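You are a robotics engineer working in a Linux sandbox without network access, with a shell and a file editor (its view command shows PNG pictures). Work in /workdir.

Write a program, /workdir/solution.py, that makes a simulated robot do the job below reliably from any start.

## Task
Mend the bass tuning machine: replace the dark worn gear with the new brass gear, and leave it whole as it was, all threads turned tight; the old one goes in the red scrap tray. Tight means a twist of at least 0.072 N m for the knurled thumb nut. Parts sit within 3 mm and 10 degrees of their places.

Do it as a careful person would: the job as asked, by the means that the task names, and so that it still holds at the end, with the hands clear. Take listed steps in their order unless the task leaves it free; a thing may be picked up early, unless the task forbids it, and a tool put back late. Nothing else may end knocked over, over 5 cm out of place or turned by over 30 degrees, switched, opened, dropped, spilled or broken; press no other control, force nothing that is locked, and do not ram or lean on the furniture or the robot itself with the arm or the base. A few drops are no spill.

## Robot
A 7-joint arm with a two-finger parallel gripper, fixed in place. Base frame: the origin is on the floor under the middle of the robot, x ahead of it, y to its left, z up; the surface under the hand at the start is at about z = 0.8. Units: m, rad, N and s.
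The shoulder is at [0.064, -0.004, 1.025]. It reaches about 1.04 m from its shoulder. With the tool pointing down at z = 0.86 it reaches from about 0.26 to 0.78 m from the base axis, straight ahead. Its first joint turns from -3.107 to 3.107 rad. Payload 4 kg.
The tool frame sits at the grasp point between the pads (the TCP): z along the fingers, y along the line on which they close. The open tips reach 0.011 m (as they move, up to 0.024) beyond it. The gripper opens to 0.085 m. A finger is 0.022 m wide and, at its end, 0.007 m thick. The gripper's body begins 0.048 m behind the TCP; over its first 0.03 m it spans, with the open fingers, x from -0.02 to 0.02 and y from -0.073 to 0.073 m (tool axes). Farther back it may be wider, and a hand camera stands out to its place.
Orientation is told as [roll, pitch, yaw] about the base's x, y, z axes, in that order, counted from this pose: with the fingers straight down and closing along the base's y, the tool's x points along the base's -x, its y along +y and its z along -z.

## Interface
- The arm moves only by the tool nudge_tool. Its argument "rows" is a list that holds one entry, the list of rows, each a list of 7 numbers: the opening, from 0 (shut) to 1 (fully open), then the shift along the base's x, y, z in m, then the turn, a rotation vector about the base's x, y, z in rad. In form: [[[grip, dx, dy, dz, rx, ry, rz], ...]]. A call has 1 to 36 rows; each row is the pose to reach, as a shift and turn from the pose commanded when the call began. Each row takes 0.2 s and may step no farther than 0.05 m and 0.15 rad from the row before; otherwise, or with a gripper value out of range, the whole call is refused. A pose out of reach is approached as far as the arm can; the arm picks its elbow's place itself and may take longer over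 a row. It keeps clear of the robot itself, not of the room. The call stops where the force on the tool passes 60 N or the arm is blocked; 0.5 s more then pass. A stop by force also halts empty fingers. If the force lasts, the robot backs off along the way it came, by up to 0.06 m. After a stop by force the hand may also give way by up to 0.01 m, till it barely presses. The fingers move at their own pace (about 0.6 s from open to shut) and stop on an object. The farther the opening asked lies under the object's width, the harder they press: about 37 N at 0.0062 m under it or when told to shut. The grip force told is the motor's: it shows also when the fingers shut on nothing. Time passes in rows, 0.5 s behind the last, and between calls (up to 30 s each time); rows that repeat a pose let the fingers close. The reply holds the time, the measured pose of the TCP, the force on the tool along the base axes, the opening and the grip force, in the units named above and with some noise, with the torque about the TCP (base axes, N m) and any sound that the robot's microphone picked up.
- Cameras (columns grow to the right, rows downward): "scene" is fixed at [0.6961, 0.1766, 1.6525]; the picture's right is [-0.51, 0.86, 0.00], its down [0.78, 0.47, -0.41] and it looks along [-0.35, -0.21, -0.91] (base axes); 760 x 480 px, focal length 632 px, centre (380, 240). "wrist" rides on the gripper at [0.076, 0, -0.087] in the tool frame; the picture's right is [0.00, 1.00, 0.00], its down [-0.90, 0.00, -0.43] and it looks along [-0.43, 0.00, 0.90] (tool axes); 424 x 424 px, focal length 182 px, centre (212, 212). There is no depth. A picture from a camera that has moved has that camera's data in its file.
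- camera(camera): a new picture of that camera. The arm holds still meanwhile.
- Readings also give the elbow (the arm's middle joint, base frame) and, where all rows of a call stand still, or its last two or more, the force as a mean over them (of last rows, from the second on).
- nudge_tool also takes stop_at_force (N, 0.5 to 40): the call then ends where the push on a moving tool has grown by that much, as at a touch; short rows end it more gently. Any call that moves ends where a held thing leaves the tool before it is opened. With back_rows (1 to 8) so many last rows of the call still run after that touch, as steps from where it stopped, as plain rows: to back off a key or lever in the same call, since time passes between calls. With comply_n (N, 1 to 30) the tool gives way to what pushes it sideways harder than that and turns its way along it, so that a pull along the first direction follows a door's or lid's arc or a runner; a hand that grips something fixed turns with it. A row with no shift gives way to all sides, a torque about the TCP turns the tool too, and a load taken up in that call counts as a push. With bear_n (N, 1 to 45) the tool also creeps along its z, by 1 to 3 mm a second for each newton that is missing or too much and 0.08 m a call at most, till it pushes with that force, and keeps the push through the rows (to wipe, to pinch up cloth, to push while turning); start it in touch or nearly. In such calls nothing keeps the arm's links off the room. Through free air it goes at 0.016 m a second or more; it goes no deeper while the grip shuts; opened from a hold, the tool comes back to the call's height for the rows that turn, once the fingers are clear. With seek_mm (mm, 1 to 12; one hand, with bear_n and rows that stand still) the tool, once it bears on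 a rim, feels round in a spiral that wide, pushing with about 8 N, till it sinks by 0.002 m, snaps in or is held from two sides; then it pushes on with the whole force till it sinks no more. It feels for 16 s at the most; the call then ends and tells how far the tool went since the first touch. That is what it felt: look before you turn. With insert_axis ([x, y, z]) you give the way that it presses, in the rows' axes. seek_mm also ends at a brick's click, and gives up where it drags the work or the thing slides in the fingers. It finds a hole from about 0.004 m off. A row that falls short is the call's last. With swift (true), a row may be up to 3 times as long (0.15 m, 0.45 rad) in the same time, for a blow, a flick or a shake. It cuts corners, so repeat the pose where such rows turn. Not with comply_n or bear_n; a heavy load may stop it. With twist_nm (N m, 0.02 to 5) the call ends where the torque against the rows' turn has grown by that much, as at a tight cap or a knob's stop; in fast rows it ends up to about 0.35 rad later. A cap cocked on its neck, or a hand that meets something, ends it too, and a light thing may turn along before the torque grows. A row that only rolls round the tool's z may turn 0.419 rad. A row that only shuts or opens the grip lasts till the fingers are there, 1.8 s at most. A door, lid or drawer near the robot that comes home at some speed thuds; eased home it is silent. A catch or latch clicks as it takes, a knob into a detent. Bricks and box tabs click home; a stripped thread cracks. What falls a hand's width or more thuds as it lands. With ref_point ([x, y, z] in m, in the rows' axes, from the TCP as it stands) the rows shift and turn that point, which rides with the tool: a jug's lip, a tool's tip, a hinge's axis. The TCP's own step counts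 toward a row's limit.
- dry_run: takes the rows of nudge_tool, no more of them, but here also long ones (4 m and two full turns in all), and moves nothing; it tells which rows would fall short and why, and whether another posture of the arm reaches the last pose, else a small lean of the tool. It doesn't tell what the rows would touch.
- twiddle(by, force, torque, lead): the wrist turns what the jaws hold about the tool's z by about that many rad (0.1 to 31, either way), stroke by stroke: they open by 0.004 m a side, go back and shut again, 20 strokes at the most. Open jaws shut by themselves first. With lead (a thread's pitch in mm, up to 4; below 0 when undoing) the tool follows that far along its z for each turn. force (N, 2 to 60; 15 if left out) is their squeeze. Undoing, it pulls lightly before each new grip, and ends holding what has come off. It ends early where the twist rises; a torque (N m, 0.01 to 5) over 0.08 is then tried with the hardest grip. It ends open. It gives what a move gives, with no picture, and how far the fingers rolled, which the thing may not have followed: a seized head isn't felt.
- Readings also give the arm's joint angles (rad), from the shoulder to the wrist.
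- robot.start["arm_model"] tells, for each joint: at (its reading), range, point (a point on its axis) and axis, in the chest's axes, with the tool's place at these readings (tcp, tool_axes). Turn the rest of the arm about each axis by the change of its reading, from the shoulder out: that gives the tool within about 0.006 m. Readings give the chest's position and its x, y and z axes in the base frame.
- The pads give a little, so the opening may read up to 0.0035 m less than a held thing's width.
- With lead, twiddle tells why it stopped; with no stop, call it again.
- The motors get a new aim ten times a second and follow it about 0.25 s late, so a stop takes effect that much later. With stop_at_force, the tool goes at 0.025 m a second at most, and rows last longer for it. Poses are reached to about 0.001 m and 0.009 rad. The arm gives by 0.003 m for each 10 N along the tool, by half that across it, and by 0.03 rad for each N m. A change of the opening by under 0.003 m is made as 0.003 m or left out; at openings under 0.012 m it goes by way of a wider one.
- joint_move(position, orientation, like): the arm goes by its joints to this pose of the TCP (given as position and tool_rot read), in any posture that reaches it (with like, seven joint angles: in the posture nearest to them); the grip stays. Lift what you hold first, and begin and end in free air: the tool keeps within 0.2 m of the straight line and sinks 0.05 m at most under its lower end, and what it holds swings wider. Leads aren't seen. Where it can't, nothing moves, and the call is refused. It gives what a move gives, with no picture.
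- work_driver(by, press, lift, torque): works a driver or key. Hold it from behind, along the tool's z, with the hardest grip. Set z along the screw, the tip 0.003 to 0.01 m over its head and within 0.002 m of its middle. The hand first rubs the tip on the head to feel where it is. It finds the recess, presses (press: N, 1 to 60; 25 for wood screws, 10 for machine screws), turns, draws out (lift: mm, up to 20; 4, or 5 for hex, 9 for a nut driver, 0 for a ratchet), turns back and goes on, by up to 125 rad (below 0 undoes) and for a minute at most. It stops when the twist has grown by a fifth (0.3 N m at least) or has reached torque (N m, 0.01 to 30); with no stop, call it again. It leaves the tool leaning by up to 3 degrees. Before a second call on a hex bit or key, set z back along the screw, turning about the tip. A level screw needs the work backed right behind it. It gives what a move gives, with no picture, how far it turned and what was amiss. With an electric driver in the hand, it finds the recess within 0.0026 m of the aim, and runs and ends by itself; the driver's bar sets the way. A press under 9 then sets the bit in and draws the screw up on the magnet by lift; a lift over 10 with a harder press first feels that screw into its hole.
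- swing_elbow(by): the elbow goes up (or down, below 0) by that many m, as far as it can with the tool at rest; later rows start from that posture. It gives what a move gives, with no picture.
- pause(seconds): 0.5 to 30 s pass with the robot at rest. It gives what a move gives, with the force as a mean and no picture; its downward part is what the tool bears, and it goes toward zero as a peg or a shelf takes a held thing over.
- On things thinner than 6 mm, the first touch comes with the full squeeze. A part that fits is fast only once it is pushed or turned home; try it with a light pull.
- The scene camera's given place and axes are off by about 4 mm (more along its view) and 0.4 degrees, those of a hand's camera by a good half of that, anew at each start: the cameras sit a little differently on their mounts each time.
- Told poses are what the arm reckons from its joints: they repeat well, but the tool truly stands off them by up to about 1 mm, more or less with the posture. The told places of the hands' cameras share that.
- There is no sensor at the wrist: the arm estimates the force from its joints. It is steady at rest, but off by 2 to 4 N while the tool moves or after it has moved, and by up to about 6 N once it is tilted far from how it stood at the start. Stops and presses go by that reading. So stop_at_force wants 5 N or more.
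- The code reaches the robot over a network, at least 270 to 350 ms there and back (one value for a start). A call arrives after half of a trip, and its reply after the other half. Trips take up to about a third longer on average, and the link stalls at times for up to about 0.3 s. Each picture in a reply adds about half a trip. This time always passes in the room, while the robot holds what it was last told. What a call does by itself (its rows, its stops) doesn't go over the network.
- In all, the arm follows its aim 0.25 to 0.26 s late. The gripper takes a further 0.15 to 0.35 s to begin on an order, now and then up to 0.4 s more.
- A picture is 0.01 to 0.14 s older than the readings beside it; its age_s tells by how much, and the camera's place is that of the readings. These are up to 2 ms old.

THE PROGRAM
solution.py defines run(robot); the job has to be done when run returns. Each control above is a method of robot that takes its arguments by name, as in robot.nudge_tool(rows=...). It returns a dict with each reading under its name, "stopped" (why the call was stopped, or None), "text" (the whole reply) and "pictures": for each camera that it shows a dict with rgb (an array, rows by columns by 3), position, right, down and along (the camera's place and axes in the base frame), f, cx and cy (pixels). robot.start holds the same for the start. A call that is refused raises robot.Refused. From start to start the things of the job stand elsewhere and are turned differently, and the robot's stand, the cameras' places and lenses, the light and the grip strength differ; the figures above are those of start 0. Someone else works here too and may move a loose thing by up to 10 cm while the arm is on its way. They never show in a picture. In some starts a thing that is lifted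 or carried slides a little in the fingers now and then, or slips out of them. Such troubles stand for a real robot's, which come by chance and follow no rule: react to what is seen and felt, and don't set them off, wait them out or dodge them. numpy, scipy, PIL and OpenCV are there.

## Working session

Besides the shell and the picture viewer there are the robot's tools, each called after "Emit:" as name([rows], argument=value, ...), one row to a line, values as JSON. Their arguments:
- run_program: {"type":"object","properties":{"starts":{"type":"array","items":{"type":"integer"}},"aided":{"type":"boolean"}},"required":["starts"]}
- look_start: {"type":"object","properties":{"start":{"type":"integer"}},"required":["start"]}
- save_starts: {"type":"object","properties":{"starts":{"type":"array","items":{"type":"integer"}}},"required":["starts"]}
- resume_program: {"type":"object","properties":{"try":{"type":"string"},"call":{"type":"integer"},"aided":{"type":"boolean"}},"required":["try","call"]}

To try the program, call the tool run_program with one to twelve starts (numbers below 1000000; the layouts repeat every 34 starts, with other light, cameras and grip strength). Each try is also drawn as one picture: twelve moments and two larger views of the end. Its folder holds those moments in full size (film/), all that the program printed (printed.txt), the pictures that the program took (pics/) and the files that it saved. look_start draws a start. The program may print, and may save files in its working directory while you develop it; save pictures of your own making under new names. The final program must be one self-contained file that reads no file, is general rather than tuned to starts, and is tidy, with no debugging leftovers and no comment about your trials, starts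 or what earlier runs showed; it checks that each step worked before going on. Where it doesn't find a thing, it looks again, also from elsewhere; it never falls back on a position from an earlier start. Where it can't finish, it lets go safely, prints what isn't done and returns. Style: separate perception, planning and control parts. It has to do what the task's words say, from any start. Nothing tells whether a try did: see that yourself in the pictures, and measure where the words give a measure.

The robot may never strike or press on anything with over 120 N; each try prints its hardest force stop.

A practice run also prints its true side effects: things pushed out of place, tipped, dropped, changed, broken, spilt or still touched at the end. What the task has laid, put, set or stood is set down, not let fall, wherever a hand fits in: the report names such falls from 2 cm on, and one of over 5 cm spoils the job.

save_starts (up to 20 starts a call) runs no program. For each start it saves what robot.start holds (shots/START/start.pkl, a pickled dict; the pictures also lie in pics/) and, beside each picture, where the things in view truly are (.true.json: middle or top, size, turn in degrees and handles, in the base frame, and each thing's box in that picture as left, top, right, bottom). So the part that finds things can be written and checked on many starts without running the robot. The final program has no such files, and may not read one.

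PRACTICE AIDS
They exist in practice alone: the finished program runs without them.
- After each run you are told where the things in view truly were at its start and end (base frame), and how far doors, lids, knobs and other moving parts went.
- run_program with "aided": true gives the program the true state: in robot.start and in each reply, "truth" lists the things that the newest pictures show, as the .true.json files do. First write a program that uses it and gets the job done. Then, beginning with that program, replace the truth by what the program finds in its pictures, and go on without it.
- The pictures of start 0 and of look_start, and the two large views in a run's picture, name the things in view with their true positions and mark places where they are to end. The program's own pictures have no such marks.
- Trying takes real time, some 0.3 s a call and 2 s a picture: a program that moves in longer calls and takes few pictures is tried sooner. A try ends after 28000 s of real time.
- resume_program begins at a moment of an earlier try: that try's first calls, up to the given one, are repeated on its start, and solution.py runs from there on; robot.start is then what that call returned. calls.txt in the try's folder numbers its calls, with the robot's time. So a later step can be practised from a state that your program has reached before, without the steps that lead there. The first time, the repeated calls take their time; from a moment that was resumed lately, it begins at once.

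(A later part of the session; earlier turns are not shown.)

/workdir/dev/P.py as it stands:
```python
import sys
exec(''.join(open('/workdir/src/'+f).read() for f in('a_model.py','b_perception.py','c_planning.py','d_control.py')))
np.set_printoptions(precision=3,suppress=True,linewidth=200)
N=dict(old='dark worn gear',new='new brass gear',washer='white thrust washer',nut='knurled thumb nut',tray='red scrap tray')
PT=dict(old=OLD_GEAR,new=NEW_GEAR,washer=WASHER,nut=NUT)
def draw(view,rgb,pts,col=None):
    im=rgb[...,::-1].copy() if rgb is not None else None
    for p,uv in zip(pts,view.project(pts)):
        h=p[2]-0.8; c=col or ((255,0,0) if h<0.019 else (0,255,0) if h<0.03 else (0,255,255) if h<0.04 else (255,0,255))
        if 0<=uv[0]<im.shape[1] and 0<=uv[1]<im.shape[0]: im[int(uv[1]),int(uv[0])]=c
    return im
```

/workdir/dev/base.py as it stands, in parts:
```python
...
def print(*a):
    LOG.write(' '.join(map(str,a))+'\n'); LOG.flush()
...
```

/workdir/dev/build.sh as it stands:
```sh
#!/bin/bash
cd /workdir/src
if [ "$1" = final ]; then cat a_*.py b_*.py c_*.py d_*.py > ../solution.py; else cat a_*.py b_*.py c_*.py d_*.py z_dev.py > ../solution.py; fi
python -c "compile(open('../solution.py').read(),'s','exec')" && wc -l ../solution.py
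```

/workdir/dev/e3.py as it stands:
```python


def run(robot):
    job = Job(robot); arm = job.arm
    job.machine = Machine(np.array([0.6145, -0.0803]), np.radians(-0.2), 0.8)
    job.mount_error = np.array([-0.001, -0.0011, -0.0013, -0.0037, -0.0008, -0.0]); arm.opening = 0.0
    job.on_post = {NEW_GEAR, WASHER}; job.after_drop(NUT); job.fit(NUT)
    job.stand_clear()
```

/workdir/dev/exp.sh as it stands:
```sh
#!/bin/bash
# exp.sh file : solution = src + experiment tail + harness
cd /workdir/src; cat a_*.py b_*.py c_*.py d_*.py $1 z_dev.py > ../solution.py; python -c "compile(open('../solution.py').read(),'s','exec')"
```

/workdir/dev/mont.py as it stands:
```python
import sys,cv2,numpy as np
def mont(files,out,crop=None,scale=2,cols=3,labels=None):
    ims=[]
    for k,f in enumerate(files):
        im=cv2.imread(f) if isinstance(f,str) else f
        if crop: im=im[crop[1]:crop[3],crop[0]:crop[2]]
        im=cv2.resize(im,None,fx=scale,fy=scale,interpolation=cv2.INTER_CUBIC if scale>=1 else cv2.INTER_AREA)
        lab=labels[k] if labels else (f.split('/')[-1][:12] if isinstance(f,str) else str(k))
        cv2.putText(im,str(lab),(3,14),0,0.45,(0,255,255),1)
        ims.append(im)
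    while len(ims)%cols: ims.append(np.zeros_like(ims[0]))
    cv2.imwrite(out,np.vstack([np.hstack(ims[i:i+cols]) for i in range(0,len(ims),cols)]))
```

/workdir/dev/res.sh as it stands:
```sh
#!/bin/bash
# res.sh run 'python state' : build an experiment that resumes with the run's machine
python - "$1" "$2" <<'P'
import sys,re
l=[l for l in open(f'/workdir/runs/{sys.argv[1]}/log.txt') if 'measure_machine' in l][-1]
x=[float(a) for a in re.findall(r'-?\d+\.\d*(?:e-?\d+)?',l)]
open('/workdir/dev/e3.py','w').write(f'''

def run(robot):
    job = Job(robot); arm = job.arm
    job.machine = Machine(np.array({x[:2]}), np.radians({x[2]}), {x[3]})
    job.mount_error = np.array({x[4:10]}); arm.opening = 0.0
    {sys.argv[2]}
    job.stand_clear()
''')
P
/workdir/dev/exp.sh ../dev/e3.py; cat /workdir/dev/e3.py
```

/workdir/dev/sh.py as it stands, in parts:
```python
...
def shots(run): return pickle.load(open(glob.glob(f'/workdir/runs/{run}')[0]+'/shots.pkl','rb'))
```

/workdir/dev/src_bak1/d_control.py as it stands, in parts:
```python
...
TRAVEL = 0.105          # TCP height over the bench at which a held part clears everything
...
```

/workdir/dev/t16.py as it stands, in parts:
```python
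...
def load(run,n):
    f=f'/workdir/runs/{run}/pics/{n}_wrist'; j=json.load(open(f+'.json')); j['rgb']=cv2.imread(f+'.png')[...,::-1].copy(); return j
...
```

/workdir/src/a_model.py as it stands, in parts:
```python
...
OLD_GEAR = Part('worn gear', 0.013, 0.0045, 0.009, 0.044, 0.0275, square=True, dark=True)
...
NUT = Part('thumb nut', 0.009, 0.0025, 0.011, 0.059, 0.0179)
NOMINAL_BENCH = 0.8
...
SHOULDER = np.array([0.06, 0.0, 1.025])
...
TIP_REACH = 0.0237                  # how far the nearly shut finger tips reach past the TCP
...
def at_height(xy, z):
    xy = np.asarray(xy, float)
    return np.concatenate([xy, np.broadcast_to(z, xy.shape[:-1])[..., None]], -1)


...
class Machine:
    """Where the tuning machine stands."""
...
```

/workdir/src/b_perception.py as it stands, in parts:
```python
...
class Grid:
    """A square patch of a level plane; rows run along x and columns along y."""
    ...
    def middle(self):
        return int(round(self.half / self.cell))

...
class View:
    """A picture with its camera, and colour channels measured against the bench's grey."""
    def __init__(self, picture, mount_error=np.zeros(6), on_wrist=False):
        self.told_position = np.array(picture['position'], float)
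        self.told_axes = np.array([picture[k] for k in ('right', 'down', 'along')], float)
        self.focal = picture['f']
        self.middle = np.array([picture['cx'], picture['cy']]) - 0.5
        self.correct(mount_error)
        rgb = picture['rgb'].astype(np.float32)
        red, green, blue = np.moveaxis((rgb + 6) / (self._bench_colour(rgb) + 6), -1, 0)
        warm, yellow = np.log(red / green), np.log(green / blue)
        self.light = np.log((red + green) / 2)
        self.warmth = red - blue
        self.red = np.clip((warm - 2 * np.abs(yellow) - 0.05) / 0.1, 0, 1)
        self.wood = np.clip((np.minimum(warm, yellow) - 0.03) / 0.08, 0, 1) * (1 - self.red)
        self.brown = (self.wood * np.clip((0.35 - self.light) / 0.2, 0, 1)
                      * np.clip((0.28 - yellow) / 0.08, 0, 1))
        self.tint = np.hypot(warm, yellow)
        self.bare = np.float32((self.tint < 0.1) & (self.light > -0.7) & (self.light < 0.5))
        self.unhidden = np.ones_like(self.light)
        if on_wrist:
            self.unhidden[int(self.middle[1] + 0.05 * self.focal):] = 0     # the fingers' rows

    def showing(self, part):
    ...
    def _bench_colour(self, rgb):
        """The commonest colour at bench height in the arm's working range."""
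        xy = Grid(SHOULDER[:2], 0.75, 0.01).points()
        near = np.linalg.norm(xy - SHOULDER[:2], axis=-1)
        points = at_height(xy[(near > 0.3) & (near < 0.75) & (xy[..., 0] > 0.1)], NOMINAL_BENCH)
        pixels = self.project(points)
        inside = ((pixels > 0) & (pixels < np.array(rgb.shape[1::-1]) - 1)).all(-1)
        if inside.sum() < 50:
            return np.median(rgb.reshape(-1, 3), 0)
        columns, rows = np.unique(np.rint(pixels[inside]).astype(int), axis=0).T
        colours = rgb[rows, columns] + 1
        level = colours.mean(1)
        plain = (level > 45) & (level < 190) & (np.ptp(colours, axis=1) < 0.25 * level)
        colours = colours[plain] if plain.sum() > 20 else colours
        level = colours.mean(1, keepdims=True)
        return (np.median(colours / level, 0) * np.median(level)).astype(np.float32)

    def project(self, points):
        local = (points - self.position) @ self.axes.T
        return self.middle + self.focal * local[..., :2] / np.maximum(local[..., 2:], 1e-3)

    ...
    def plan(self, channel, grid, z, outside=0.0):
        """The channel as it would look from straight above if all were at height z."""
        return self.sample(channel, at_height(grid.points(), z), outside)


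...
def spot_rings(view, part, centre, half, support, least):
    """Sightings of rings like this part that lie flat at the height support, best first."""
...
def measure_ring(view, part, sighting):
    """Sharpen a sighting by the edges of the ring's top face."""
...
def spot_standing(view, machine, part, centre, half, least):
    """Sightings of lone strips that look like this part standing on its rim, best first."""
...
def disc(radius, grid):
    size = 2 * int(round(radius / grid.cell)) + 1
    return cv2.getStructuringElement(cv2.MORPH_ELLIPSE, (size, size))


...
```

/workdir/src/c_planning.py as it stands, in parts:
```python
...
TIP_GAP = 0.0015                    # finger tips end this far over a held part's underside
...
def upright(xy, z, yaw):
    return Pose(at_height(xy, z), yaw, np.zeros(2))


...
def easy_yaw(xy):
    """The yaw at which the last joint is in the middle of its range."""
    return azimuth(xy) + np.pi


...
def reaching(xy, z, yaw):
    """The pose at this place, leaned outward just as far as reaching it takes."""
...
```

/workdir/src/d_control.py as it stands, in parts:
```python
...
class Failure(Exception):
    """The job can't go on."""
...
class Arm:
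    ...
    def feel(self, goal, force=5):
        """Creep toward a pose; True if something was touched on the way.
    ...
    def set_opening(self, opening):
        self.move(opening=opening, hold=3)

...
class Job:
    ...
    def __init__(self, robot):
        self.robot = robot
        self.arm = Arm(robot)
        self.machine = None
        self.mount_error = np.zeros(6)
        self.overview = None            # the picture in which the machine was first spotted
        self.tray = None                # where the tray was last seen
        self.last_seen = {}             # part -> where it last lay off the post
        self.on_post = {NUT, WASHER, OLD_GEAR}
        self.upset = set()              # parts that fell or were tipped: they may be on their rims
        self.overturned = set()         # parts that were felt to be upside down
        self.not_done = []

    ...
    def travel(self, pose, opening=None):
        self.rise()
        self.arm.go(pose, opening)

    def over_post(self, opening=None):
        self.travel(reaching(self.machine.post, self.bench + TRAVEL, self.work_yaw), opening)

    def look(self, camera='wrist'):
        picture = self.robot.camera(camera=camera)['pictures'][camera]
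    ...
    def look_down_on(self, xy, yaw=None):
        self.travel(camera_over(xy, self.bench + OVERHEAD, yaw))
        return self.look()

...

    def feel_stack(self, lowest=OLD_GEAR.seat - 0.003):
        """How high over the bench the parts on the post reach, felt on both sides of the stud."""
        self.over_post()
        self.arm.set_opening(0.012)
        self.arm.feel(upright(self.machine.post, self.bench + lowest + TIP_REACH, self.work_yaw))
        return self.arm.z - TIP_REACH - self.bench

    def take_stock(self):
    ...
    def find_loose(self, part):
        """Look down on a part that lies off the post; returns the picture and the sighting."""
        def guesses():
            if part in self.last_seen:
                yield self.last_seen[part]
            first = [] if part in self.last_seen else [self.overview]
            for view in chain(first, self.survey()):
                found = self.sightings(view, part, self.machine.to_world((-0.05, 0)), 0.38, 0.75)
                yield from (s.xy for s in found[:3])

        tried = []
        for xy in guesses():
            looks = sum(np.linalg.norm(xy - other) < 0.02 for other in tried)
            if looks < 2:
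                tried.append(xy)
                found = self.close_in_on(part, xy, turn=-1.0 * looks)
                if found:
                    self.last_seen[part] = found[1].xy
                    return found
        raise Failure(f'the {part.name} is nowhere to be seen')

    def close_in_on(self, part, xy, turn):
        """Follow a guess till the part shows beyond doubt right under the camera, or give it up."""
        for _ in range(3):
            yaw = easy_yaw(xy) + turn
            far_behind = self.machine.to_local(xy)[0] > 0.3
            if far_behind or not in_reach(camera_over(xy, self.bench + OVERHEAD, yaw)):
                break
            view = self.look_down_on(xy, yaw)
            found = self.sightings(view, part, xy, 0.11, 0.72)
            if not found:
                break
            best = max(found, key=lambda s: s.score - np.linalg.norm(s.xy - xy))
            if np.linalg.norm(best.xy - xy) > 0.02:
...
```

```bash
cd /workdir; grep -n "over_post" src/*.py; python - <<'EOF'
p='src/d_control.py'; s=open(p).read()
def rep(a,b):
    global s
    assert s.count(a)==1,a
    s=s.replace(a,b)
rep('''    def over_post(self, opening=None):
        self.travel(reaching(self.machine.post, self.bench + TRAVEL, self.work_yaw), opening)

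''','')
rep('''    def feel_stack(self, lowest=OLD_GEAR.seat - 0.003):
        """How high over the bench the parts on the post reach, felt on both sides of the stud."""
        self.over_post()
        self.arm.set_opening(0.012)
        self.arm.feel(upright(self.machine.post, self.bench + lowest + TIP_REACH, self.work_yaw))
        return self.arm.z - TIP_REACH - self.bench
''','''    def feel_top(self, xy, lowest, yaw):
        """How high over the bench a ring reaches, felt on both sides of its hole."""
        self.travel(reaching(xy, self.bench + TRAVEL, yaw))
        self.arm.set_opening(0.012)
        self.arm.feel(reaching(xy, self.bench + lowest + TIP_REACH, yaw))
        return self.arm.z - TIP_REACH - self.bench

    def feel_stack(self, lowest=OLD_GEAR.seat - 0.003):
        return self.feel_top(self.machine.post, lowest, self.work_yaw)
''')
rep('''        """Look down on a part that lies off the post; returns the picture and the sighting."""
        def guesses():
            if part in self.last_seen:
                yield self.last_seen[part]
''','''        """Look down on a part that lies off the post; returns the picture and the sighting."""
        found = self.find_on_bench(part) or self.find_on_another(part)
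        if not found:
            raise Failure(f'the {part.name} is nowhere to be seen')
        self.last_seen[part] = found[1].xy
        return found

    def find_on_bench(self, part):
        def guesses():
            if part in self.last_seen:
                yield self.last_seen[part]
                self.upset.add(part)
                yield self.last_seen[part]
''')
rep('''                if found:
                    self.last_seen[part] = found[1].xy
                    return found
        raise Failure(f'the {part.name} is nowhere to be seen')
''','''                if found:
                    return found
        return None

    def find_on_another(self, part):
        """A part may have fallen onto another loose one, which then feels too high."""
        for other, xy in self.last_seen.items():
            if other in (part, OLD_GEAR):
                continue
            view, support = self.look_down_on(xy), self.bench + other.height
            for seen in spot_rings(view, part, xy, other.radius + 0.005, support, 0.3)[:2]:
                top = self.feel_top(seen.xy, other.height - 0.002, easy_yaw(xy))
                if top > other.height + 0.003:
                    underside = self.bench + top - part.height + TIP_GAP
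                    return view, replace(measure_ring(view, part, seen), support=underside)
        return None
''')
rep('''        self.upset = set()              # parts that fell or were tipped: they may be on their rims
''','''        self.upset = set()              # parts that fell or went missing: they may be on their rims
''')
open(p,'w').write(s)
EOF
awk 'length>100' src/[a-d]*.py; dev/build.sh
```

```text
src/d_control.py:208:    def over_post(self, opening=None):
src/d_control.py:272:        self.over_post()
src/z_dev.py:31:for _n in [n for n in vars(Job) if callable(getattr(Job, n)) and n not in ('__init__', 'steps', 'rise', 'travel', 'look', 'look_down_on', 'survey', 'over_post', 'sightings', 'among_clutter', 'is_home')]: setattr(Job, _n, _trace(getattr(Job, _n), True))
1525 ../solution.py
```

Emit:
run_program(starts=[129,133], aided=true)

```text
start 129: the program ran to its end; ended at 797 s after 191 calls; force stops 0; side effects: none; picture: runs/035_start129/film.png
truly, at the start (base frame, m): new brass gear middle [0.602, -0.083, 0.805], turned -114.0 degrees; knurled thumb nut middle [0.715, -0.08, 0.864], turned -90.0 degrees; dark worn gear middle [0.715, -0.08, 0.848], turned -90.0 degrees; scrap top [0.745, 0.114, 0.804], turned -84.0 degrees
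truly, at the end (base frame, m): new brass gear middle [0.715, -0.08, 0.848], turned -93.0 degrees; white thrust washer middle [0.715, -0.08, 0.856], turned -79.0 degrees; knurled thumb nut middle [0.715, -0.08, 0.864], turned 9.0 degrees; dark worn gear middle [0.747, 0.113, 0.808], turned -90.0 degrees; scrap top [0.745, 0.114, 0.804], turned -84.0 degrees; third tuning peg middle [0.798, 0.017, 0.833], turned to -0.0 degrees (shut 0.0, open 360.0); second tuning peg middle [0.798, 0.051, 0.833], turned to -0.0 degrees (shut 0.0, open 360.0); red scrap tray middle [0.745, 0.114, 0.81], turned -84.0 degrees; first tuning peg middle [0.798, 0.085, 0.833], turned to -0.0 degrees (shut 0.0, open 360.0); black test probe middle [0.845, -0.12, 0.806], turned -90.0 degrees; red test probe middle [0.845, -0.2, 0.806], turned -90.0 degrees; nine volt battery middle [0.798, -0.3, 0.808], turned -180.0 degrees; sixth tuning peg middle [0.902, 0.017, 0.833], turned to 0.0 degrees (shut 0.0, open 360.0); fifth tuning peg middle [0.902, 0.051, 0.833], turned to 0.0 degrees (shut 0.0, open 360.0); fourth tuning peg middle [0.902, 0.085, 0.833], turned to 0.0 degrees (shut 0.0, open 360.0); cork-faced neck rest middle [0.85, 0.2, 0.818], turned -90.0 degrees
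truly, parts that move: third tuning peg turns from 0 (shut) to 360 (open) degrees: -0 at the start, -0 to -0 on the way, -0 at the end; second tuning peg turns from 0 (shut) to 360 (open) degrees: -0 at the start, -0 to -0 on the way, -0 at the end; first tuning peg turns from 0 (shut) to 360 (open) degrees: -0 at the start, -0 to -0 on the way, -0 at the end; sixth tuning peg turns from 0 (shut) to 360 (open) degrees: 0 at the start, 0 to 0 on the way, 0 at the end; fifth tuning peg turns from 0 (shut) to 360 (open) degrees: 0 at the start, 0 to 0 on the way, 0 at the end; fourth tuning peg turns from 0 (shut) to 360 (open) degrees: 0 at the start, 0 to 0 on the way, 0 at the end; third string post turns from 0 (shut) to 360 (open) degrees: -0 at the start, -0 to -0 on the way, -0 at the end; sixth string post turns from 0 (shut) to 360 (open) degrees: 0 at the start, 0 to 0 on the way, 0 at the end
The thumb nut got away; finding it again.
Done: the brass gear is in, the nut is tight and the worn gear lies in the tray.

start 133: the program ran to its end; ended at 755 s after 200 calls; force stops 0; side effects: none; picture: runs/035_start133/film.png
truly, at the start (base frame, m): new brass gear middle [0.469, -0.403, 0.805], turned -171.0 degrees; white thrust washer middle [0.615, -0.18, 0.856], turned -90.0 degrees; knurled thumb nut middle [0.615, -0.18, 0.864], turned -90.0 degrees; dark worn gear middle [0.615, -0.18, 0.848], turned -90.0 degrees; scrap top [0.685, -0.025, 0.804], turned -57.0 degrees; first tuning peg middle [0.698, -0.015, 0.833], turned to -0.0 degrees (shut 0.0, open 360.0); second tuning peg middle [0.698, -0.049, 0.833], turned to -0.0 degrees (shut 0.0, open 360.0); red scrap tray middle [0.685, -0.025, 0.81], turned -57.0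 degrees; third tuning peg middle [0.698, -0.083, 0.833], turned to -0.0 degrees (shut 0.0, open 360.0); cork-faced neck rest middle [0.75, 0.1, 0.818], turned -90.0 degrees
truly, at the end (base frame, m): new brass gear middle [0.615, -0.18, 0.848], turned -94.0 degrees; white thrust washer middle [0.615, -0.181, 0.856], turned -64.0 degrees; knurled thumb nut middle [0.615, -0.18, 0.864], turned -82.0 degrees; dark worn gear middle [0.661, -0.011, 0.808], turned -89.0 degrees; scrap top [0.685, -0.025, 0.804], turned -57.0 degrees; third tuning peg middle [0.698, -0.083, 0.833], turned to -0.0 degrees (shut 0.0, open 360.0); second tuning peg middle [0.698, -0.049, 0.833], turned to -0.0 degrees (shut 0.0, open 360.0); first tuning peg middle [0.698, -0.015, 0.833], turned to -0.0 degrees (shut 0.0, open 360.0); red scrap tray middle [0.685, -0.025, 0.81], turned -57.0 degrees; black test probe middle [0.745, -0.22, 0.806], turned -90.0 degrees; red test probe middle [0.745, -0.3, 0.806], turned -90.0 degrees; nine volt battery middle [0.698, -0.4, 0.808], turned 180.0 degrees; sixth tuning peg middle [0.802, -0.083, 0.833], turned to 0.0 degrees (shut 0.0, open 360.0); fifth tuning peg middle [0.802, -0.049, 0.833], turned to 0.0 degrees (shut 0.0, open 360.0); fourth tuning peg middle [0.802, -0.015, 0.833], turned to 0.0 degrees (shut 0.0, open 360.0); cork-faced neck rest middle [0.75, 0.1, 0.818], turned -90.0 degrees
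truly, parts that move: first tuning peg turns from 0 (shut) to 360 (open) degrees: -0 at the start, -0 to -0 on the way, -0 at the end; second tuning peg turns from 0 (shut) to 360 (open) degrees: -0 at the start, -0 to -0 on the way, -0 at the end; third tuning peg turns from 0 (shut) to 360 (open) degrees: -0 at the start, -0 to -0 on the way, -0 at the end; sixth tuning peg turns from 0 (shut) to 360 (open) degrees: 0 at the start, 0 to 0 on the way, 0 at the end; fifth tuning peg turns from 0 (shut) to 360 (open) degrees: 0 at the start, 0 to 0 on the way, 0 at the end; fourth tuning peg turns from 0 (shut) to 360 (open) degrees: 0 at the start, 0 to 0 on the way, 0 at the end; third string post turns from 0 (shut) to 360 (open) degrees: -0 at the start, -0 to -0 on the way, -0 at the end; second string post turns from 0 (shut) to 360 (open) degrees: -0 at the start, -0 to -0 on the way, -0 at the end
Done: the brass gear is in, the nut is tight and the worn gear lies in the tray.
```

```bash
cd /workdir/dev; grep -c find_on_another ../runs/035_start129/log.txt ../runs/035_start133/log.txt; python slips.py 035; ./res.sh 035_start129 'job.last_seen[NEW_GEAR] = np.array([0.602,-0.083]); job.tray = np.array([0.745,0.114]); job.overview = job.look("scene"); job.after_drop(NUT); [step() for _, step in job.steps()[2:]]' | tail -5
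```

```text
../runs/035_start129/log.txt:0
../runs/035_start133/log.txt:0
035_start129 #33 REAL tak nut at [-144   -2  105] lands [-215  -71    8] 49/90 feel 0.0593 looks 1 picks 1 
    job = Job(robot); arm = job.arm
    job.machine = Machine(np.array([0.7146, -0.0812]), np.radians(-0.1), 0.8003)
    job.mount_error = np.array([-0.0007, 0.0019, -0.0006, -0.0002, -0.0016, 0.0001]); arm.opening = 0.0
    job.last_seen[NEW_GEAR] = np.array([0.602,-0.083]); job.tray = np.array([0.745,0.114]); job.overview = job.look("scene"); job.after_drop(NUT); [step() for _, step in job.steps()[2:]]
    job.stand_clear()
```

Emit:
resume_program(try="034_start129", call=33, aided=true)

```text
start 129: the program ran to its end; ended at 888 s after 214 calls; force stops 0; side effects: none; picture: runs/036_start129/film.png
truly, at the start (base frame, m): new brass gear middle [0.602, -0.083, 0.805], turned -114.0 degrees; knurled thumb nut middle [0.715, -0.08, 0.864], turned -90.0 degrees; dark worn gear middle [0.715, -0.08, 0.848], turned -90.0 degrees; scrap top [0.745, 0.114, 0.804], turned -84.0 degrees
truly, at the end (base frame, m): new brass gear middle [0.715, -0.08, 0.848], turned -93.0 degrees; white thrust washer middle [0.714, -0.08, 0.856], turned -73.0 degrees; knurled thumb nut middle [0.715, -0.08, 0.864], turned 9.0 degrees; dark worn gear middle [0.746, 0.111, 0.808], turned -90.0 degrees; scrap top [0.745, 0.114, 0.804], turned -84.0 degrees; third tuning peg middle [0.798, 0.017, 0.833], turned to -0.0 degrees (shut 0.0, open 360.0); second tuning peg middle [0.798, 0.051, 0.833], turned to -0.0 degrees (shut 0.0, open 360.0); red scrap tray middle [0.745, 0.114, 0.81], turned -84.0 degrees; first tuning peg middle [0.798, 0.085, 0.833], turned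 to -0.0 degrees (shut 0.0, open 360.0); black test probe middle [0.845, -0.12, 0.806], turned -90.0 degrees; red test probe middle [0.845, -0.2, 0.806], turned -90.0 degrees; nine volt battery middle [0.798, -0.3, 0.808], turned -180.0 degrees; sixth tuning peg middle [0.902, 0.017, 0.833], turned to 0.0 degrees (shut 0.0, open 360.0); fifth tuning peg middle [0.902, 0.051, 0.833], turned to 0.0 degrees (shut 0.0, open 360.0); fourth tuning peg middle [0.902, 0.085, 0.833], turned to 0.0 degrees (shut 0.0, open 360.0); cork-faced neck rest middle [0.85, 0.2, 0.818], turned -90.0 degrees
truly, parts that move: third tuning peg turns from 0 (shut) to 360 (open) degrees: -0 at the start, -0 to -0 on the way, -0 at the end; second tuning peg turns from 0 (shut) to 360 (open) degrees: -0 at the start, -0 to -0 on the way, -0 at the end; first tuning peg turns from 0 (shut) to 360 (open) degrees: -0 at the start, -0 to -0 on the way, -0 at the end; sixth tuning peg turns from 0 (shut) to 360 (open) degrees: 0 at the start, 0 to 0 on the way, 0 at the end; fifth tuning peg turns from 0 (shut) to 360 (open) degrees: 0 at the start, 0 to 0 on the way, 0 at the end; fourth tuning peg turns from 0 (shut) to 360 (open) degrees: 0 at the start, 0 to 0 on the way, 0 at the end; control plate tone knob turns from 0 (shut) to 300 (open) degrees: 0 at the start, 0 to 0 on the way, 0 at the end; control plate volume knob turns from 0 (shut) to 300 (open) degrees: 0 at the start, 0 to 0 on the way, 0 at the end
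The thumb nut got away; finding it again.
The washer got away; finding it again.
```

```bash
cd /workdir/dev; grep -A22 "> find_on_another" ../runs/036_start129/log.txt | grep -v "^  = spot_standing" | sed -e 's/nudge//; s/\[0\.00[0-9, .-]*\] F/F/' | cut -c1-170 | head -24; python slips.py 036; ./res.sh 035_start133 'job.on_post = {NEW_GEAR, WASHER}; job.last_seen[NUT] = np.array([0.505,-0.178]); job.last_seen[OLD_GEAR] = np.array([0.663,-0.014]); arm.opening = 0.03; job.fit(NUT)' >/dev/null
```

```text
>>>> find_on_another [thumb nut]
    #42   t 356.6 [0.5272, -0.0724, 0.905] [-0.003, -0.005, 2.986] F [-1.0, -1.2, 0.2] w 0.012 0.0   
    #43 SHOT21 wrist old[0.715, -0.08, 0.849]/-90/0 new[0.602, -0.083, 0.805]/-114/0 washer[0.715, -0.08, 0.856]/-89/0 nut[0.605, -0.083, 0.814]/-68/0 tray[0.745, 0.114, 
  = spot_rings [S([ 0.606 -0.084] 0.8093 0 0.70 FL)]
>>>>> feel_top [[ 0.606 -0.084] 0.0070 2.9896]
    #44   t 358.8 [0.6064, -0.0843, 0.9054] [-0.002, -0.005, 2.988] F [0.6, 0.2, 0.6] w 0.012 0.1   
    #45   t 360.4 [0.6061, -0.0841, 0.9056] [-0.002, -0.003, 2.988] F [0.5, 0.2, 0.5] w 0.012 0.1   
    #46  {'stop_at_force': 5} t 368.1 [0.6056, -0.0842, 0.8442] [-0.002, -0.003, 2.988] F [-0.1, -0.6, 1.8] w 0.012 0.0  stopped in row 34: the force on the tool changed 
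    #47  {'stop_at_force': 5} t 369.7 [0.6059, -0.0843, 0.8441] [-0.002, -0.003, 2.988] F [0.2, -0.2, 1.0] w 0.012 0.0  stopped in row 3: the force on the tool changed by
  = feel_top 0.0201
  = measure_ring S([ 0.6048 -0.0836] 0.8093 0 0.70 FL)
  = find_on_another [S([ 0.6048 -0.0836] 0.8109 0 0.70 FL)]
  = find_loose [S([ 0.6048 -0.0836] 0.8109 0 0.70 FL)]
  = plan_grasp G(P([ 0.6121 -0.0828  0.8371] 3.25 [-0.01  0.1 ]) False)
    #48   t 372.3 [0.6064, -0.084, 0.8796] [-0.002, -0.001, 2.988] F [-0.7, -0.6, -1.4] w 0.012 0.1   
    #49   t 373.4 [0.6063, -0.0845, 0.9052] [-0.002, -0.001, 2.988] F [0.1, -0.4, -0.4] w 0.012 0.1   
    #50   t 374.9 [0.6161, -0.0817, 0.9045] [-0.002, -0.099, -3.025] F [0.5, 0.4, 0.2] w 0.0288 0.0   
    #51   t 375.9 [0.616, -0.0822, 0.8775] [0.0, -0.098, -3.026] F [-0.5, -1.5, 1.5] w 0.0288 0.0   
    #52  {'stop_at_force': 5} t 379.2 [0.6141, -0.0826, 0.8572] [0.0, -0.098, -3.026] F [-0.8, -0.1, 0.1] w 0.0288 0.0   
>>> still_there [thumb nut S([ 0.6048 -0.0836] 0.8109 0 0.70 FL)]
    #53 SHOT22 wrist old[0.715, -0.08, 0.849]/-90/0 new[0.602, -0.083, 0.805]/-114/0 washer[0.715, -0.08, 0.856]/-89/0 nut[0.605, -0.083, 0.814]/-68/0 tray[0.745, 0.114, 
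  = spot_rings [S([ 0.6058 -0.0836] 0.8109 0 0.99 FL)]
  = measure_ring S([ 0.6066 -0.0837] 0.8109 0 0.99 FL)
```

Emit:
resume_program(try="034_start133", call=166, aided=true)

```text
start 133: the program ran to its end; ended at 560 s after 27 calls; force stops 0; side effects: none; picture: runs/037_start133/film.png
truly, at the start (base frame, m): new brass gear middle [0.469, -0.403, 0.805], turned -171.0 degrees; white thrust washer middle [0.615, -0.18, 0.856], turned -90.0 degrees; knurled thumb nut middle [0.615, -0.18, 0.864], turned -90.0 degrees; dark worn gear middle [0.615, -0.18, 0.848], turned -90.0 degrees; scrap top [0.685, -0.025, 0.804], turned -57.0 degrees; first tuning peg middle [0.698, -0.015, 0.833], turned to -0.0 degrees (shut 0.0, open 360.0); second tuning peg middle [0.698, -0.049, 0.833], turned to -0.0 degrees (shut 0.0, open 360.0); red scrap tray middle [0.685, -0.025, 0.81], turned -57.0 degrees; third tuning peg middle [0.698, -0.083, 0.833], turned to -0.0 degrees (shut 0.0, open 360.0); cork-faced neck rest middle [0.75, 0.1, 0.818], turned -90.0 degrees
truly, at the end (base frame, m): new brass gear middle [0.615, -0.18, 0.849], turned 177.0 degrees; white thrust washer middle [0.615, -0.181, 0.856], turned -75.0 degrees; knurled thumb nut middle [0.499, -0.176, 0.808], turned -2.0 degrees; dark worn gear middle [0.663, -0.014, 0.808], turned -89.0 degrees; scrap top [0.685, -0.025, 0.804], turned -57.0 degrees; red scrap tray middle [0.685, -0.025, 0.81], turned -57.0 degrees; first tuning peg middle [0.698, -0.015, 0.833], turned to -0.0 degrees (shut 0.0, open 360.0); second tuning peg middle [0.698, -0.049, 0.833], turned to -0.0 degrees (shut 0.0, open 360.0); third tuning peg middle [0.698, -0.083, 0.833], turned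 to -0.0 degrees (shut 0.0, open 360.0); cork-faced neck rest middle [0.75, 0.1, 0.818], turned -90.0 degrees
truly, parts that move: first tuning peg turns from 0 (shut) to 360 (open) degrees: -0 at the start, -0 to -0 on the way, -0 at the end; second tuning peg turns from 0 (shut) to 360 (open) degrees: -0 at the start, -0 to -0 on the way, -0 at the end; third tuning peg turns from 0 (shut) to 360 (open) degrees: -0 at the start, -0 to -0 on the way, -0 at the end; sixth tuning peg turns from 0 (shut) to 360 (open) degrees: 0 at the start, 0 to 0 on the way, 0 at the end; fifth tuning peg turns from 0 (shut) to 360 (open) degrees: 0 at the start, 0 to 0 on the way, 0 at the end; fourth tuning peg turns from 0 (shut) to 360 (open) degrees: 0 at the start, 0 to 0 on the way, 0 at the end; third string post turns from 0 (shut) to 360 (open) degrees: -0 at the start, -0 to -0 on the way, -0 at the end; sixth string post turns from 0 (shut) to 360 (open) degrees: 0 at the start, 0 to 0 on the way, 0 at the end
^^^^^^
  File "solution.py", line 1313, in take_true
    grasp, sighting = self.pick_up(part)
                      ~~~~~~~~~~~~^^^^^^
  File "solution.py", line 1471, in g
    try: r = f(*a, **k)
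             ~^^^^^^^^^
  File "solution.py", line 1136, in pick_up
    view, sighting = self.find_loose(part)
                     ~~~~~~~~~~~~~~~^^^^^^
  File "solution.py", line 1471, in g
    try: r = f(*a, **k)
             ~^^^^^^^^^
  File "solution.py", line 1044, in find_loose
    raise Failure(f'the {part.name} is nowhere to be seen')
<run_path>.Failure: the thumb nut is nowhere to be seen
```

```bash
cd /workdir/dev; grep -v "nudge" ../runs/037_start133/log.txt | sed -e 's/old\[.*nut\[/nut[/; s/tray\[.*//' | cut -c1-170 | head -32
```

```text
> fit [thumb nut]
>> take_true [thumb nut]
>>> pick_up [thumb nut]
>>>> find_loose [thumb nut]
>>>>> find_on_bench [thumb nut]
>>>>>> close_in_on [thumb nut [ 0.505 -0.178]]
    #2 SHOT0 wrist nut[0.499, -0.176, 0.808]/-2/90 
  = spot_rings []
>>>>>> close_in_on [thumb nut [ 0.505 -0.178]]
    #4 SHOT1 wrist nut[0.499, -0.176, 0.808]/-2/90 
  = spot_rings []
  = spot_standing []
    #5 SHOT2 scene nut[0.499, -0.176, 0.808]/-2/90 
  = spot_rings [S([ 0.6137 -0.1853] 0.8001 0 0.81 FL) S([ 0.2837 -0.2023] 0.8001 0 0.76 FL)]
  = spot_standing []
>>>>>> close_in_on [thumb nut [ 0.2837 -0.2023]]
    #7 SHOT3 wrist old[0.663, -0.014, 0.808]/-89/0 new[0.615, -0.18, 0.849]/177/0 washer[0.615, -0.181, 0.856]/-75/0
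  = spot_rings []
  = spot_standing []
    #9 SHOT4 wrist nut[0.499, -0.176, 0.808]/-2/90 
  = spot_rings []
  = spot_standing []
    #10 SHOT5 scene nut[0.499, -0.176, 0.808]/-2/90 
  = spot_rings [S([ 0.6137 -0.1843] 0.8001 0 0.90 FL) S([ 0.2837 -0.2023] 0.8001 0 0.77 FL)]
  = spot_standing []
>>>>>> close_in_on [thumb nut [ 0.2837 -0.2023]]
    #12 SHOT6 wrist nut[0.499, -0.176, 0.808]/-2/90 
  = spot_rings []
  = spot_standing []
    #14 SHOT7 wrist nut[0.499, -0.176, 0.808]/-2/90 
  = spot_rings []
  = spot_standing []
```

```bash
cd /workdir/dev; cat > t17.py <<'EOF'
import pickle,cv2,sys
from P import *
from mont import mont
S=pickle.load(open('/workdir/runs/037_start133/shots.pkl','rb'))
M=Machine(np.array([0.615,-0.18]),0.0,0.8); c=np.array([0.499,-0.176]); ims=[];lab=[]
for i in (0,1,4,6,2):
    s=S[i]; v=View(s['pic'],np.zeros(6),s['cam']=='wrist')
    g=Grid(c,0.03,0.001); z=0.8+1.5*0.009
    rgb=np.dstack([v.plan(s['pic']['rgb'][...,k].astype(np.float32),g,z) for k in (2,1,0)]).astype(np.uint8)
    sh=v.plan(v.light,g,z); th=cv2.morphologyEx(sh,cv2.MORPH_TOPHAT,disc(0.008,g))
    print(i,v._bench_colour(s['pic']['rgb'].astype(np.float32)),np.median(sh),th.max(),(th>0.27).sum(),v.plan(v.bare,g,z).mean(),[(x.xy,round(x.score,2)) for x in spot_standing(v,M,NUT,c,0.11,0.0)])
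    ims+=[rgb,np.uint8(np.dstack([th.clip(0,1)]*3)*255)];lab+=[str(i),'']
mont(ims,'/workdir/view/a.png',scale=2.4,cols=10,labels=lab)
EOF
python t17.py
```

```text
0 [144.763 151.388 155.616] -0.005930834 0.8237951 162 0.9659998 [(array([ 0.497, -0.176]), np.float64(0.97))]
1 [62.019 64.713 66.237] 1.0126429 0.6276664 144 0.0 []
4 [73.193 75.754 76.473] 0.877464 0.5279097 145 0.00045203484 []
6 [61.687 65.899 69.585] 0.8411585 0.7001267 270 0.012761492 [(array([ 0.495, -0.174]), np.float64(0.05))]
2 [106.309 105.024 104.622] -0.05707095 0.9568252 596 0.6473742 []
```

View /workdir/view/a.png

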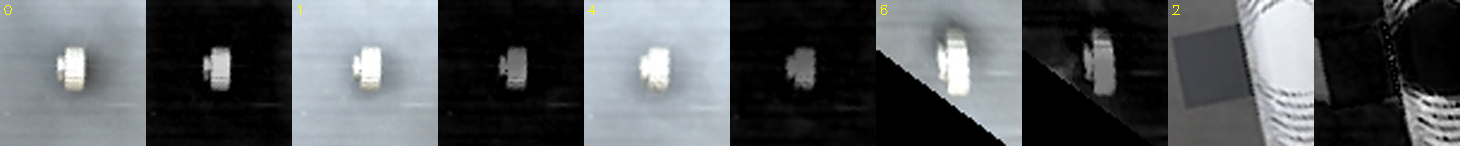

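```bash
cd /workdir/dev; cat > t18.py <<'EOF'
import json,cv2,glob
from P import *
from multiprocessing import Pool
def est(v,rgb,hi,rowmax):
    xy = Grid(SHOULDER[:2], 0.75, 0.01).points()
    near = np.linalg.norm(xy - SHOULDER[:2], axis=-1)
    points = at_height(xy[(near > 0.3) & (near < 0.75) & (xy[..., 0] > 0.1)], NOMINAL_BENCH)
    pixels = v.project(points)
    inside = ((pixels > 0) & (pixels < np.array([rgb.shape[1],rowmax]) - 1)).all(-1)
    if inside.sum() < 50: return -np.median(rgb),0
    columns, rows = np.unique(np.rint(pixels[inside]).astype(int), axis=0).T
    colours = rgb[rows, columns] + 1
    level = colours.mean(1)
    plain = (level > 45) & (level < hi) & (np.ptp(colours, axis=1) < 0.25 * level)
    return np.median(level[plain]) if plain.sum()>20 else -np.median(level), plain.sum()
def one(f):
    j=json.load(open(f[:-4]+'.json')); j['rgb']=cv2.imread(f)[...,::-1].copy(); w='wrist' in f
    v=View(j,np.zeros(6),w); rgb=j['rgb'].astype(np.float32); H=rgb.shape[0]; R=int(v.middle[1]+0.05*v.focal) if w else H
    return f[14:],w,est(v,rgb,190,H)[0],*est(v,rgb,235,R)
if __name__=='__main__':
    F=[f for f in sorted(glob.glob('/workdir/runs/03[234]*/pics/*.png')) if '/000_wrist' not in f]
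    R=Pool(4).map(one,F)
    for w in (True,False):
        A=np.array([r[2:] for r in R if r[1]==w]); q=np.log(np.abs(A[:,1]/A[:,0]))
        print('wrist' if w else 'scene',len(A),'old',np.percentile(A[:,0],[0,1,10,50,90,99,100]),'new',np.percentile(A[:,1],[0,1,10,50,90,99,100]),'\n  ratio',np.percentile(q,[0,1,10,50,90,97,99,100]),'n',np.percentile(A[:,2],[0,1,10,50]))
    W=sorted([r for r in R if r[1]],key=lambda r:-abs(np.log(abs(r[3]/r[2]))))
    for r in W[:8]+sorted(W,key=lambda r:r[3])[:6]: print(r[0],np.round(r[2:]))
EOF
time python t18.py
```

```text
wrist 856 old [ 60.     73.883 111.333 126.    143.333 166.908 176.667] new [-107.      90.733  107.667  124.667  147.833  183.017  196.667] 
  ratio [-0.269 -0.128 -0.082 -0.024  0.088  0.29   0.733  1.187] n [  0.   148.55 222.   614.5 ]
scene 84 old [ 70.333  71.717  96.767 106.5   115.    120.    120.   ] new [ 72.667  73.773  97.1   106.667 115.333 120.057 120.333] 
  ratio [0.    0.    0.    0.003 0.01  0.014 0.028 0.033] n [2001.   2001.83 2794.6  3686.  ]
034_start133/pics/194_wrist.png [ 60. 197. 227.]
034_start133/pics/103_wrist.png [ 68. 189. 364.]
034_start133/pics/207_wrist.png [ 72. 181. 856.]
034_start133/pics/199_wrist.png [ 67. 167. 310.]
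034_start133/pics/007_wrist.png [ 73. 176. 556.]
034_start133/pics/090_wrist.png [ 72. 170. 159.]
032_start105/pics/007_wrist.png [ 72. 160. 658.]
032_start105/pics/012_wrist.png [ 74. 164. 657.]
034_start129/pics/060_wrist.png [  66. -107.    0.]
034_start129/pics/058_wrist.png [ 126. -105.    0.]
034_start129/pics/065_wrist.png [  85. -101.    0.]
033_start112/pics/105_wrist.png [124. -95.   0.]
032_start106/pics/108_wrist.png [ 90.  84. 200.]
032_start111/pics/142_wrist.png [100.  88. 292.]
real	0m18.209s
user	0m29.280s
sys	0m4.795s
```

```bash
cd /workdir; python - <<'EOF'
p='src/b_perception.py'; s=open(p).read()
def rep(a,b):
    global s
    assert s.count(a)==1,a
    s=s.replace(a,b)
rep('''        red, green, blue = np.moveaxis((rgb + 6) / (self._bench_colour(rgb) + 6), -1, 0)
''','''        above_fingers = int(self.middle[1] + 0.05 * self.focal) if on_wrist else len(rgb)
        grey = self._bench_colour(rgb[:above_fingers])
        red, green, blue = np.moveaxis((rgb + 6) / (grey + 6), -1, 0)
''')
rep('''        if on_wrist:
            self.unhidden[int(self.middle[1] + 0.05 * self.focal):] = 0     # the fingers' rows
''','''        self.unhidden[above_fingers:] = 0
''')
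rep('(level < 190)','(level < 235)')
open(p,'w').write(s)
EOF
cd dev; python t15.py; ./res.sh 035_start133 'job.on_post = {NEW_GEAR, WASHER}; job.last_seen[NUT] = np.array([0.505,-0.178]); job.last_seen[OLD_GEAR] = np.array([0.663,-0.014]); arm.opening = 0.03; job.fit(NUT)' >/dev/null
```

```text
384 51
true [0.988 0.992 0.993 0.993 0.993 0.995 0.995 0.995] false [0.469 0.469 0.445 0.384 0.382 0.36  0.356 0.353 0.348 0.345 0.336 0.33 ]
true [0.988 0.992 0.993 0.993 0.993 0.995 0.995 0.995] false [0.47  0.469 0.445 0.434 0.433 0.385 0.384 0.376 0.365 0.36  0.357 0.356]
```

Emit:
resume_program(try="034_start133", call=166, aided=true)

```text
start 133: the program ran to its end; ended at 909 s after 116 calls; force stops 0; side effects: none; picture: runs/038_start133/film.png
truly, at the start (base frame, m): new brass gear middle [0.469, -0.403, 0.805], turned -171.0 degrees; white thrust washer middle [0.615, -0.18, 0.856], turned -90.0 degrees; knurled thumb nut middle [0.615, -0.18, 0.864], turned -90.0 degrees; dark worn gear middle [0.615, -0.18, 0.848], turned -90.0 degrees; scrap top [0.685, -0.025, 0.804], turned -57.0 degrees; first tuning peg middle [0.698, -0.015, 0.833], turned to -0.0 degrees (shut 0.0, open 360.0); second tuning peg middle [0.698, -0.049, 0.833], turned to -0.0 degrees (shut 0.0, open 360.0); red scrap tray middle [0.685, -0.025, 0.81], turned -57.0 degrees; third tuning peg middle [0.698, -0.083, 0.833], turned to -0.0 degrees (shut 0.0, open 360.0); cork-faced neck rest middle [0.75, 0.1, 0.818], turned -90.0 degrees
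truly, at the end (base frame, m): new brass gear middle [0.615, -0.18, 0.848], turned 176.0 degrees; white thrust washer middle [0.615, -0.181, 0.856], turned -78.0 degrees; knurled thumb nut middle [0.615, -0.18, 0.864], turned 54.0 degrees; dark worn gear middle [0.663, -0.014, 0.808], turned -89.0 degrees; scrap top [0.685, -0.025, 0.804], turned -57.0 degrees; third tuning peg middle [0.698, -0.083, 0.833], turned to -0.0 degrees (shut 0.0, open 360.0); second tuning peg middle [0.698, -0.049, 0.833], turned to -0.0 degrees (shut 0.0, open 360.0); first tuning peg middle [0.698, -0.015, 0.833], turned to -0.0 degrees (shut 0.0, open 360.0); red scrap tray middle [0.685, -0.025, 0.81], turned -57.0 degrees; black test probe middle [0.745, -0.22, 0.806], turned -90.0 degrees; red test probe middle [0.745, -0.3, 0.806], turned -90.0 degrees; nine volt battery middle [0.698, -0.4, 0.808], turned 180.0 degrees; sixth tuning peg middle [0.802, -0.083, 0.833], turned to 0.0 degrees (shut 0.0, open 360.0); fifth tuning peg middle [0.802, -0.049, 0.833], turned to 0.0 degrees (shut 0.0, open 360.0); fourth tuning peg middle [0.802, -0.015, 0.833], turned to 0.0 degrees (shut 0.0, open 360.0); cork-faced neck rest middle [0.75, 0.1, 0.818], turned -90.0 degrees
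truly, parts that move: first tuning peg turns from 0 (shut) to 360 (open) degrees: -0 at the start, -0 to -0 on the way, -0 at the end; second tuning peg turns from 0 (shut) to 360 (open) degrees: -0 at the start, -0 to -0 on the way, -0 at the end; third tuning peg turns from 0 (shut) to 360 (open) degrees: -0 at the start, -0 to -0 on the way, -0 at the end; sixth tuning peg turns from 0 (shut) to 360 (open) degrees: 0 at the start, 0 to 0 on the way, 0 at the end; fifth tuning peg turns from 0 (shut) to 360 (open) degrees: 0 at the start, 0 to 0 on the way, 0 at the end; fourth tuning peg turns from 0 (shut) to 360 (open) degrees: 0 at the start, 0 to 0 on the way, 0 at the end; third string post turns from 0 (shut) to 360 (open) degrees: -0 at the start, -0 to -0 on the way, -0 at the end; second string post turns from 0 (shut) to 360 (open) degrees: -0 at the start, -0 to -0 on the way, -0 at the end
The thumb nut got away; finding it again.
```

```bash
cd /workdir/dev; python slips.py 038; grep -E "^>>+ (pick_up|park|tip_over|put_on|after_drop|tighten)|!!|twidd|= (find_loose|see_held|put_on|feel_stack)|left the" ../runs/038_start133/log.txt | sed -E 's/t [0-9.]+ \[[^]]*\] \[[^]]*\] F \[[^]]*\]//' | cut -c1-190
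```

```text
>>> pick_up [thumb nut]
  = find_loose [S([ 0.4984 -0.1753] 0.8001 -88 0.96 ON)]
>>> park [thumb nut -0.7854]
>>> pick_up [thumb nut]
  = find_loose [S([ 0.5031 -0.1847] 0.8001 0 1.00 FL)]
  = see_held S([0.0005 0.0001] 0.7997 0 0.99 FL)
  = see_held S([0.0068 0.0002] 0.8794 0 0.50 FL)
>>> park [thumb nut 0.0000]
    #39 nudge   w 0.0 27.0  stopped in row 1: the held thing left the tool; the commanded pose is  
!! park Dropped()
!! take_true Dropped()
>> after_drop [thumb nut]
  = feel_stack 0.0593
>>> pick_up [thumb nut]
  = find_loose [S([ 0.5715 -0.0502] 0.8001 -6 0.97 ON)]
>>> park [thumb nut -0.7854]
>>> pick_up [thumb nut]
  = find_loose [S([ 0.5038 -0.1829] 0.8001 0 1.00 FL)]
  = see_held S([ 0.0015 -0.0001] 0.7996 0 0.98 FL)
  = see_held S([ 0.0018 -0.0002] 0.8797 0 0.66 FL)
>> put_on [thumb nut 0.0003 0.0000]
>>> tighten_nut [0.8843]
    #101 twidd {'force': 20, 'by': 25.0, 'lead': 0.8, 'torque': 0.17}  w 0.0257 0.1 15.01  
    #103 twidd {'force': 20, 'by': 25.0, 'lead': 0.8, 'torque': 0.17}  w 0.0259 0.1 15.533  
    #105 twidd {'force': 20, 'by': 25.0, 'lead': 0.8, 'torque': 0.17}  w 0.0259 0.0 5.864 the twist at the wrist rose to the torque asked for 
    #107 twidd {'force': 20, 'by': 25.0, 'lead': 0.8, 'torque': 0.17}  w 0.0259 0.2 0.035 the twist at the wrist rose to the torque asked for 
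  = put_on True
  = feel_stack 0.0699
```

```bash
cd /workdir; cp -r src dev/src_bak4; cat dev/inj.sh; dev/inj.sh 7
```

```text
#!/bin/bash
/workdir/dev/build.sh; sed -i "s/^_INJECT = 0/_INJECT = $1/" /workdir/solution.py
1526 ../solution.py
```

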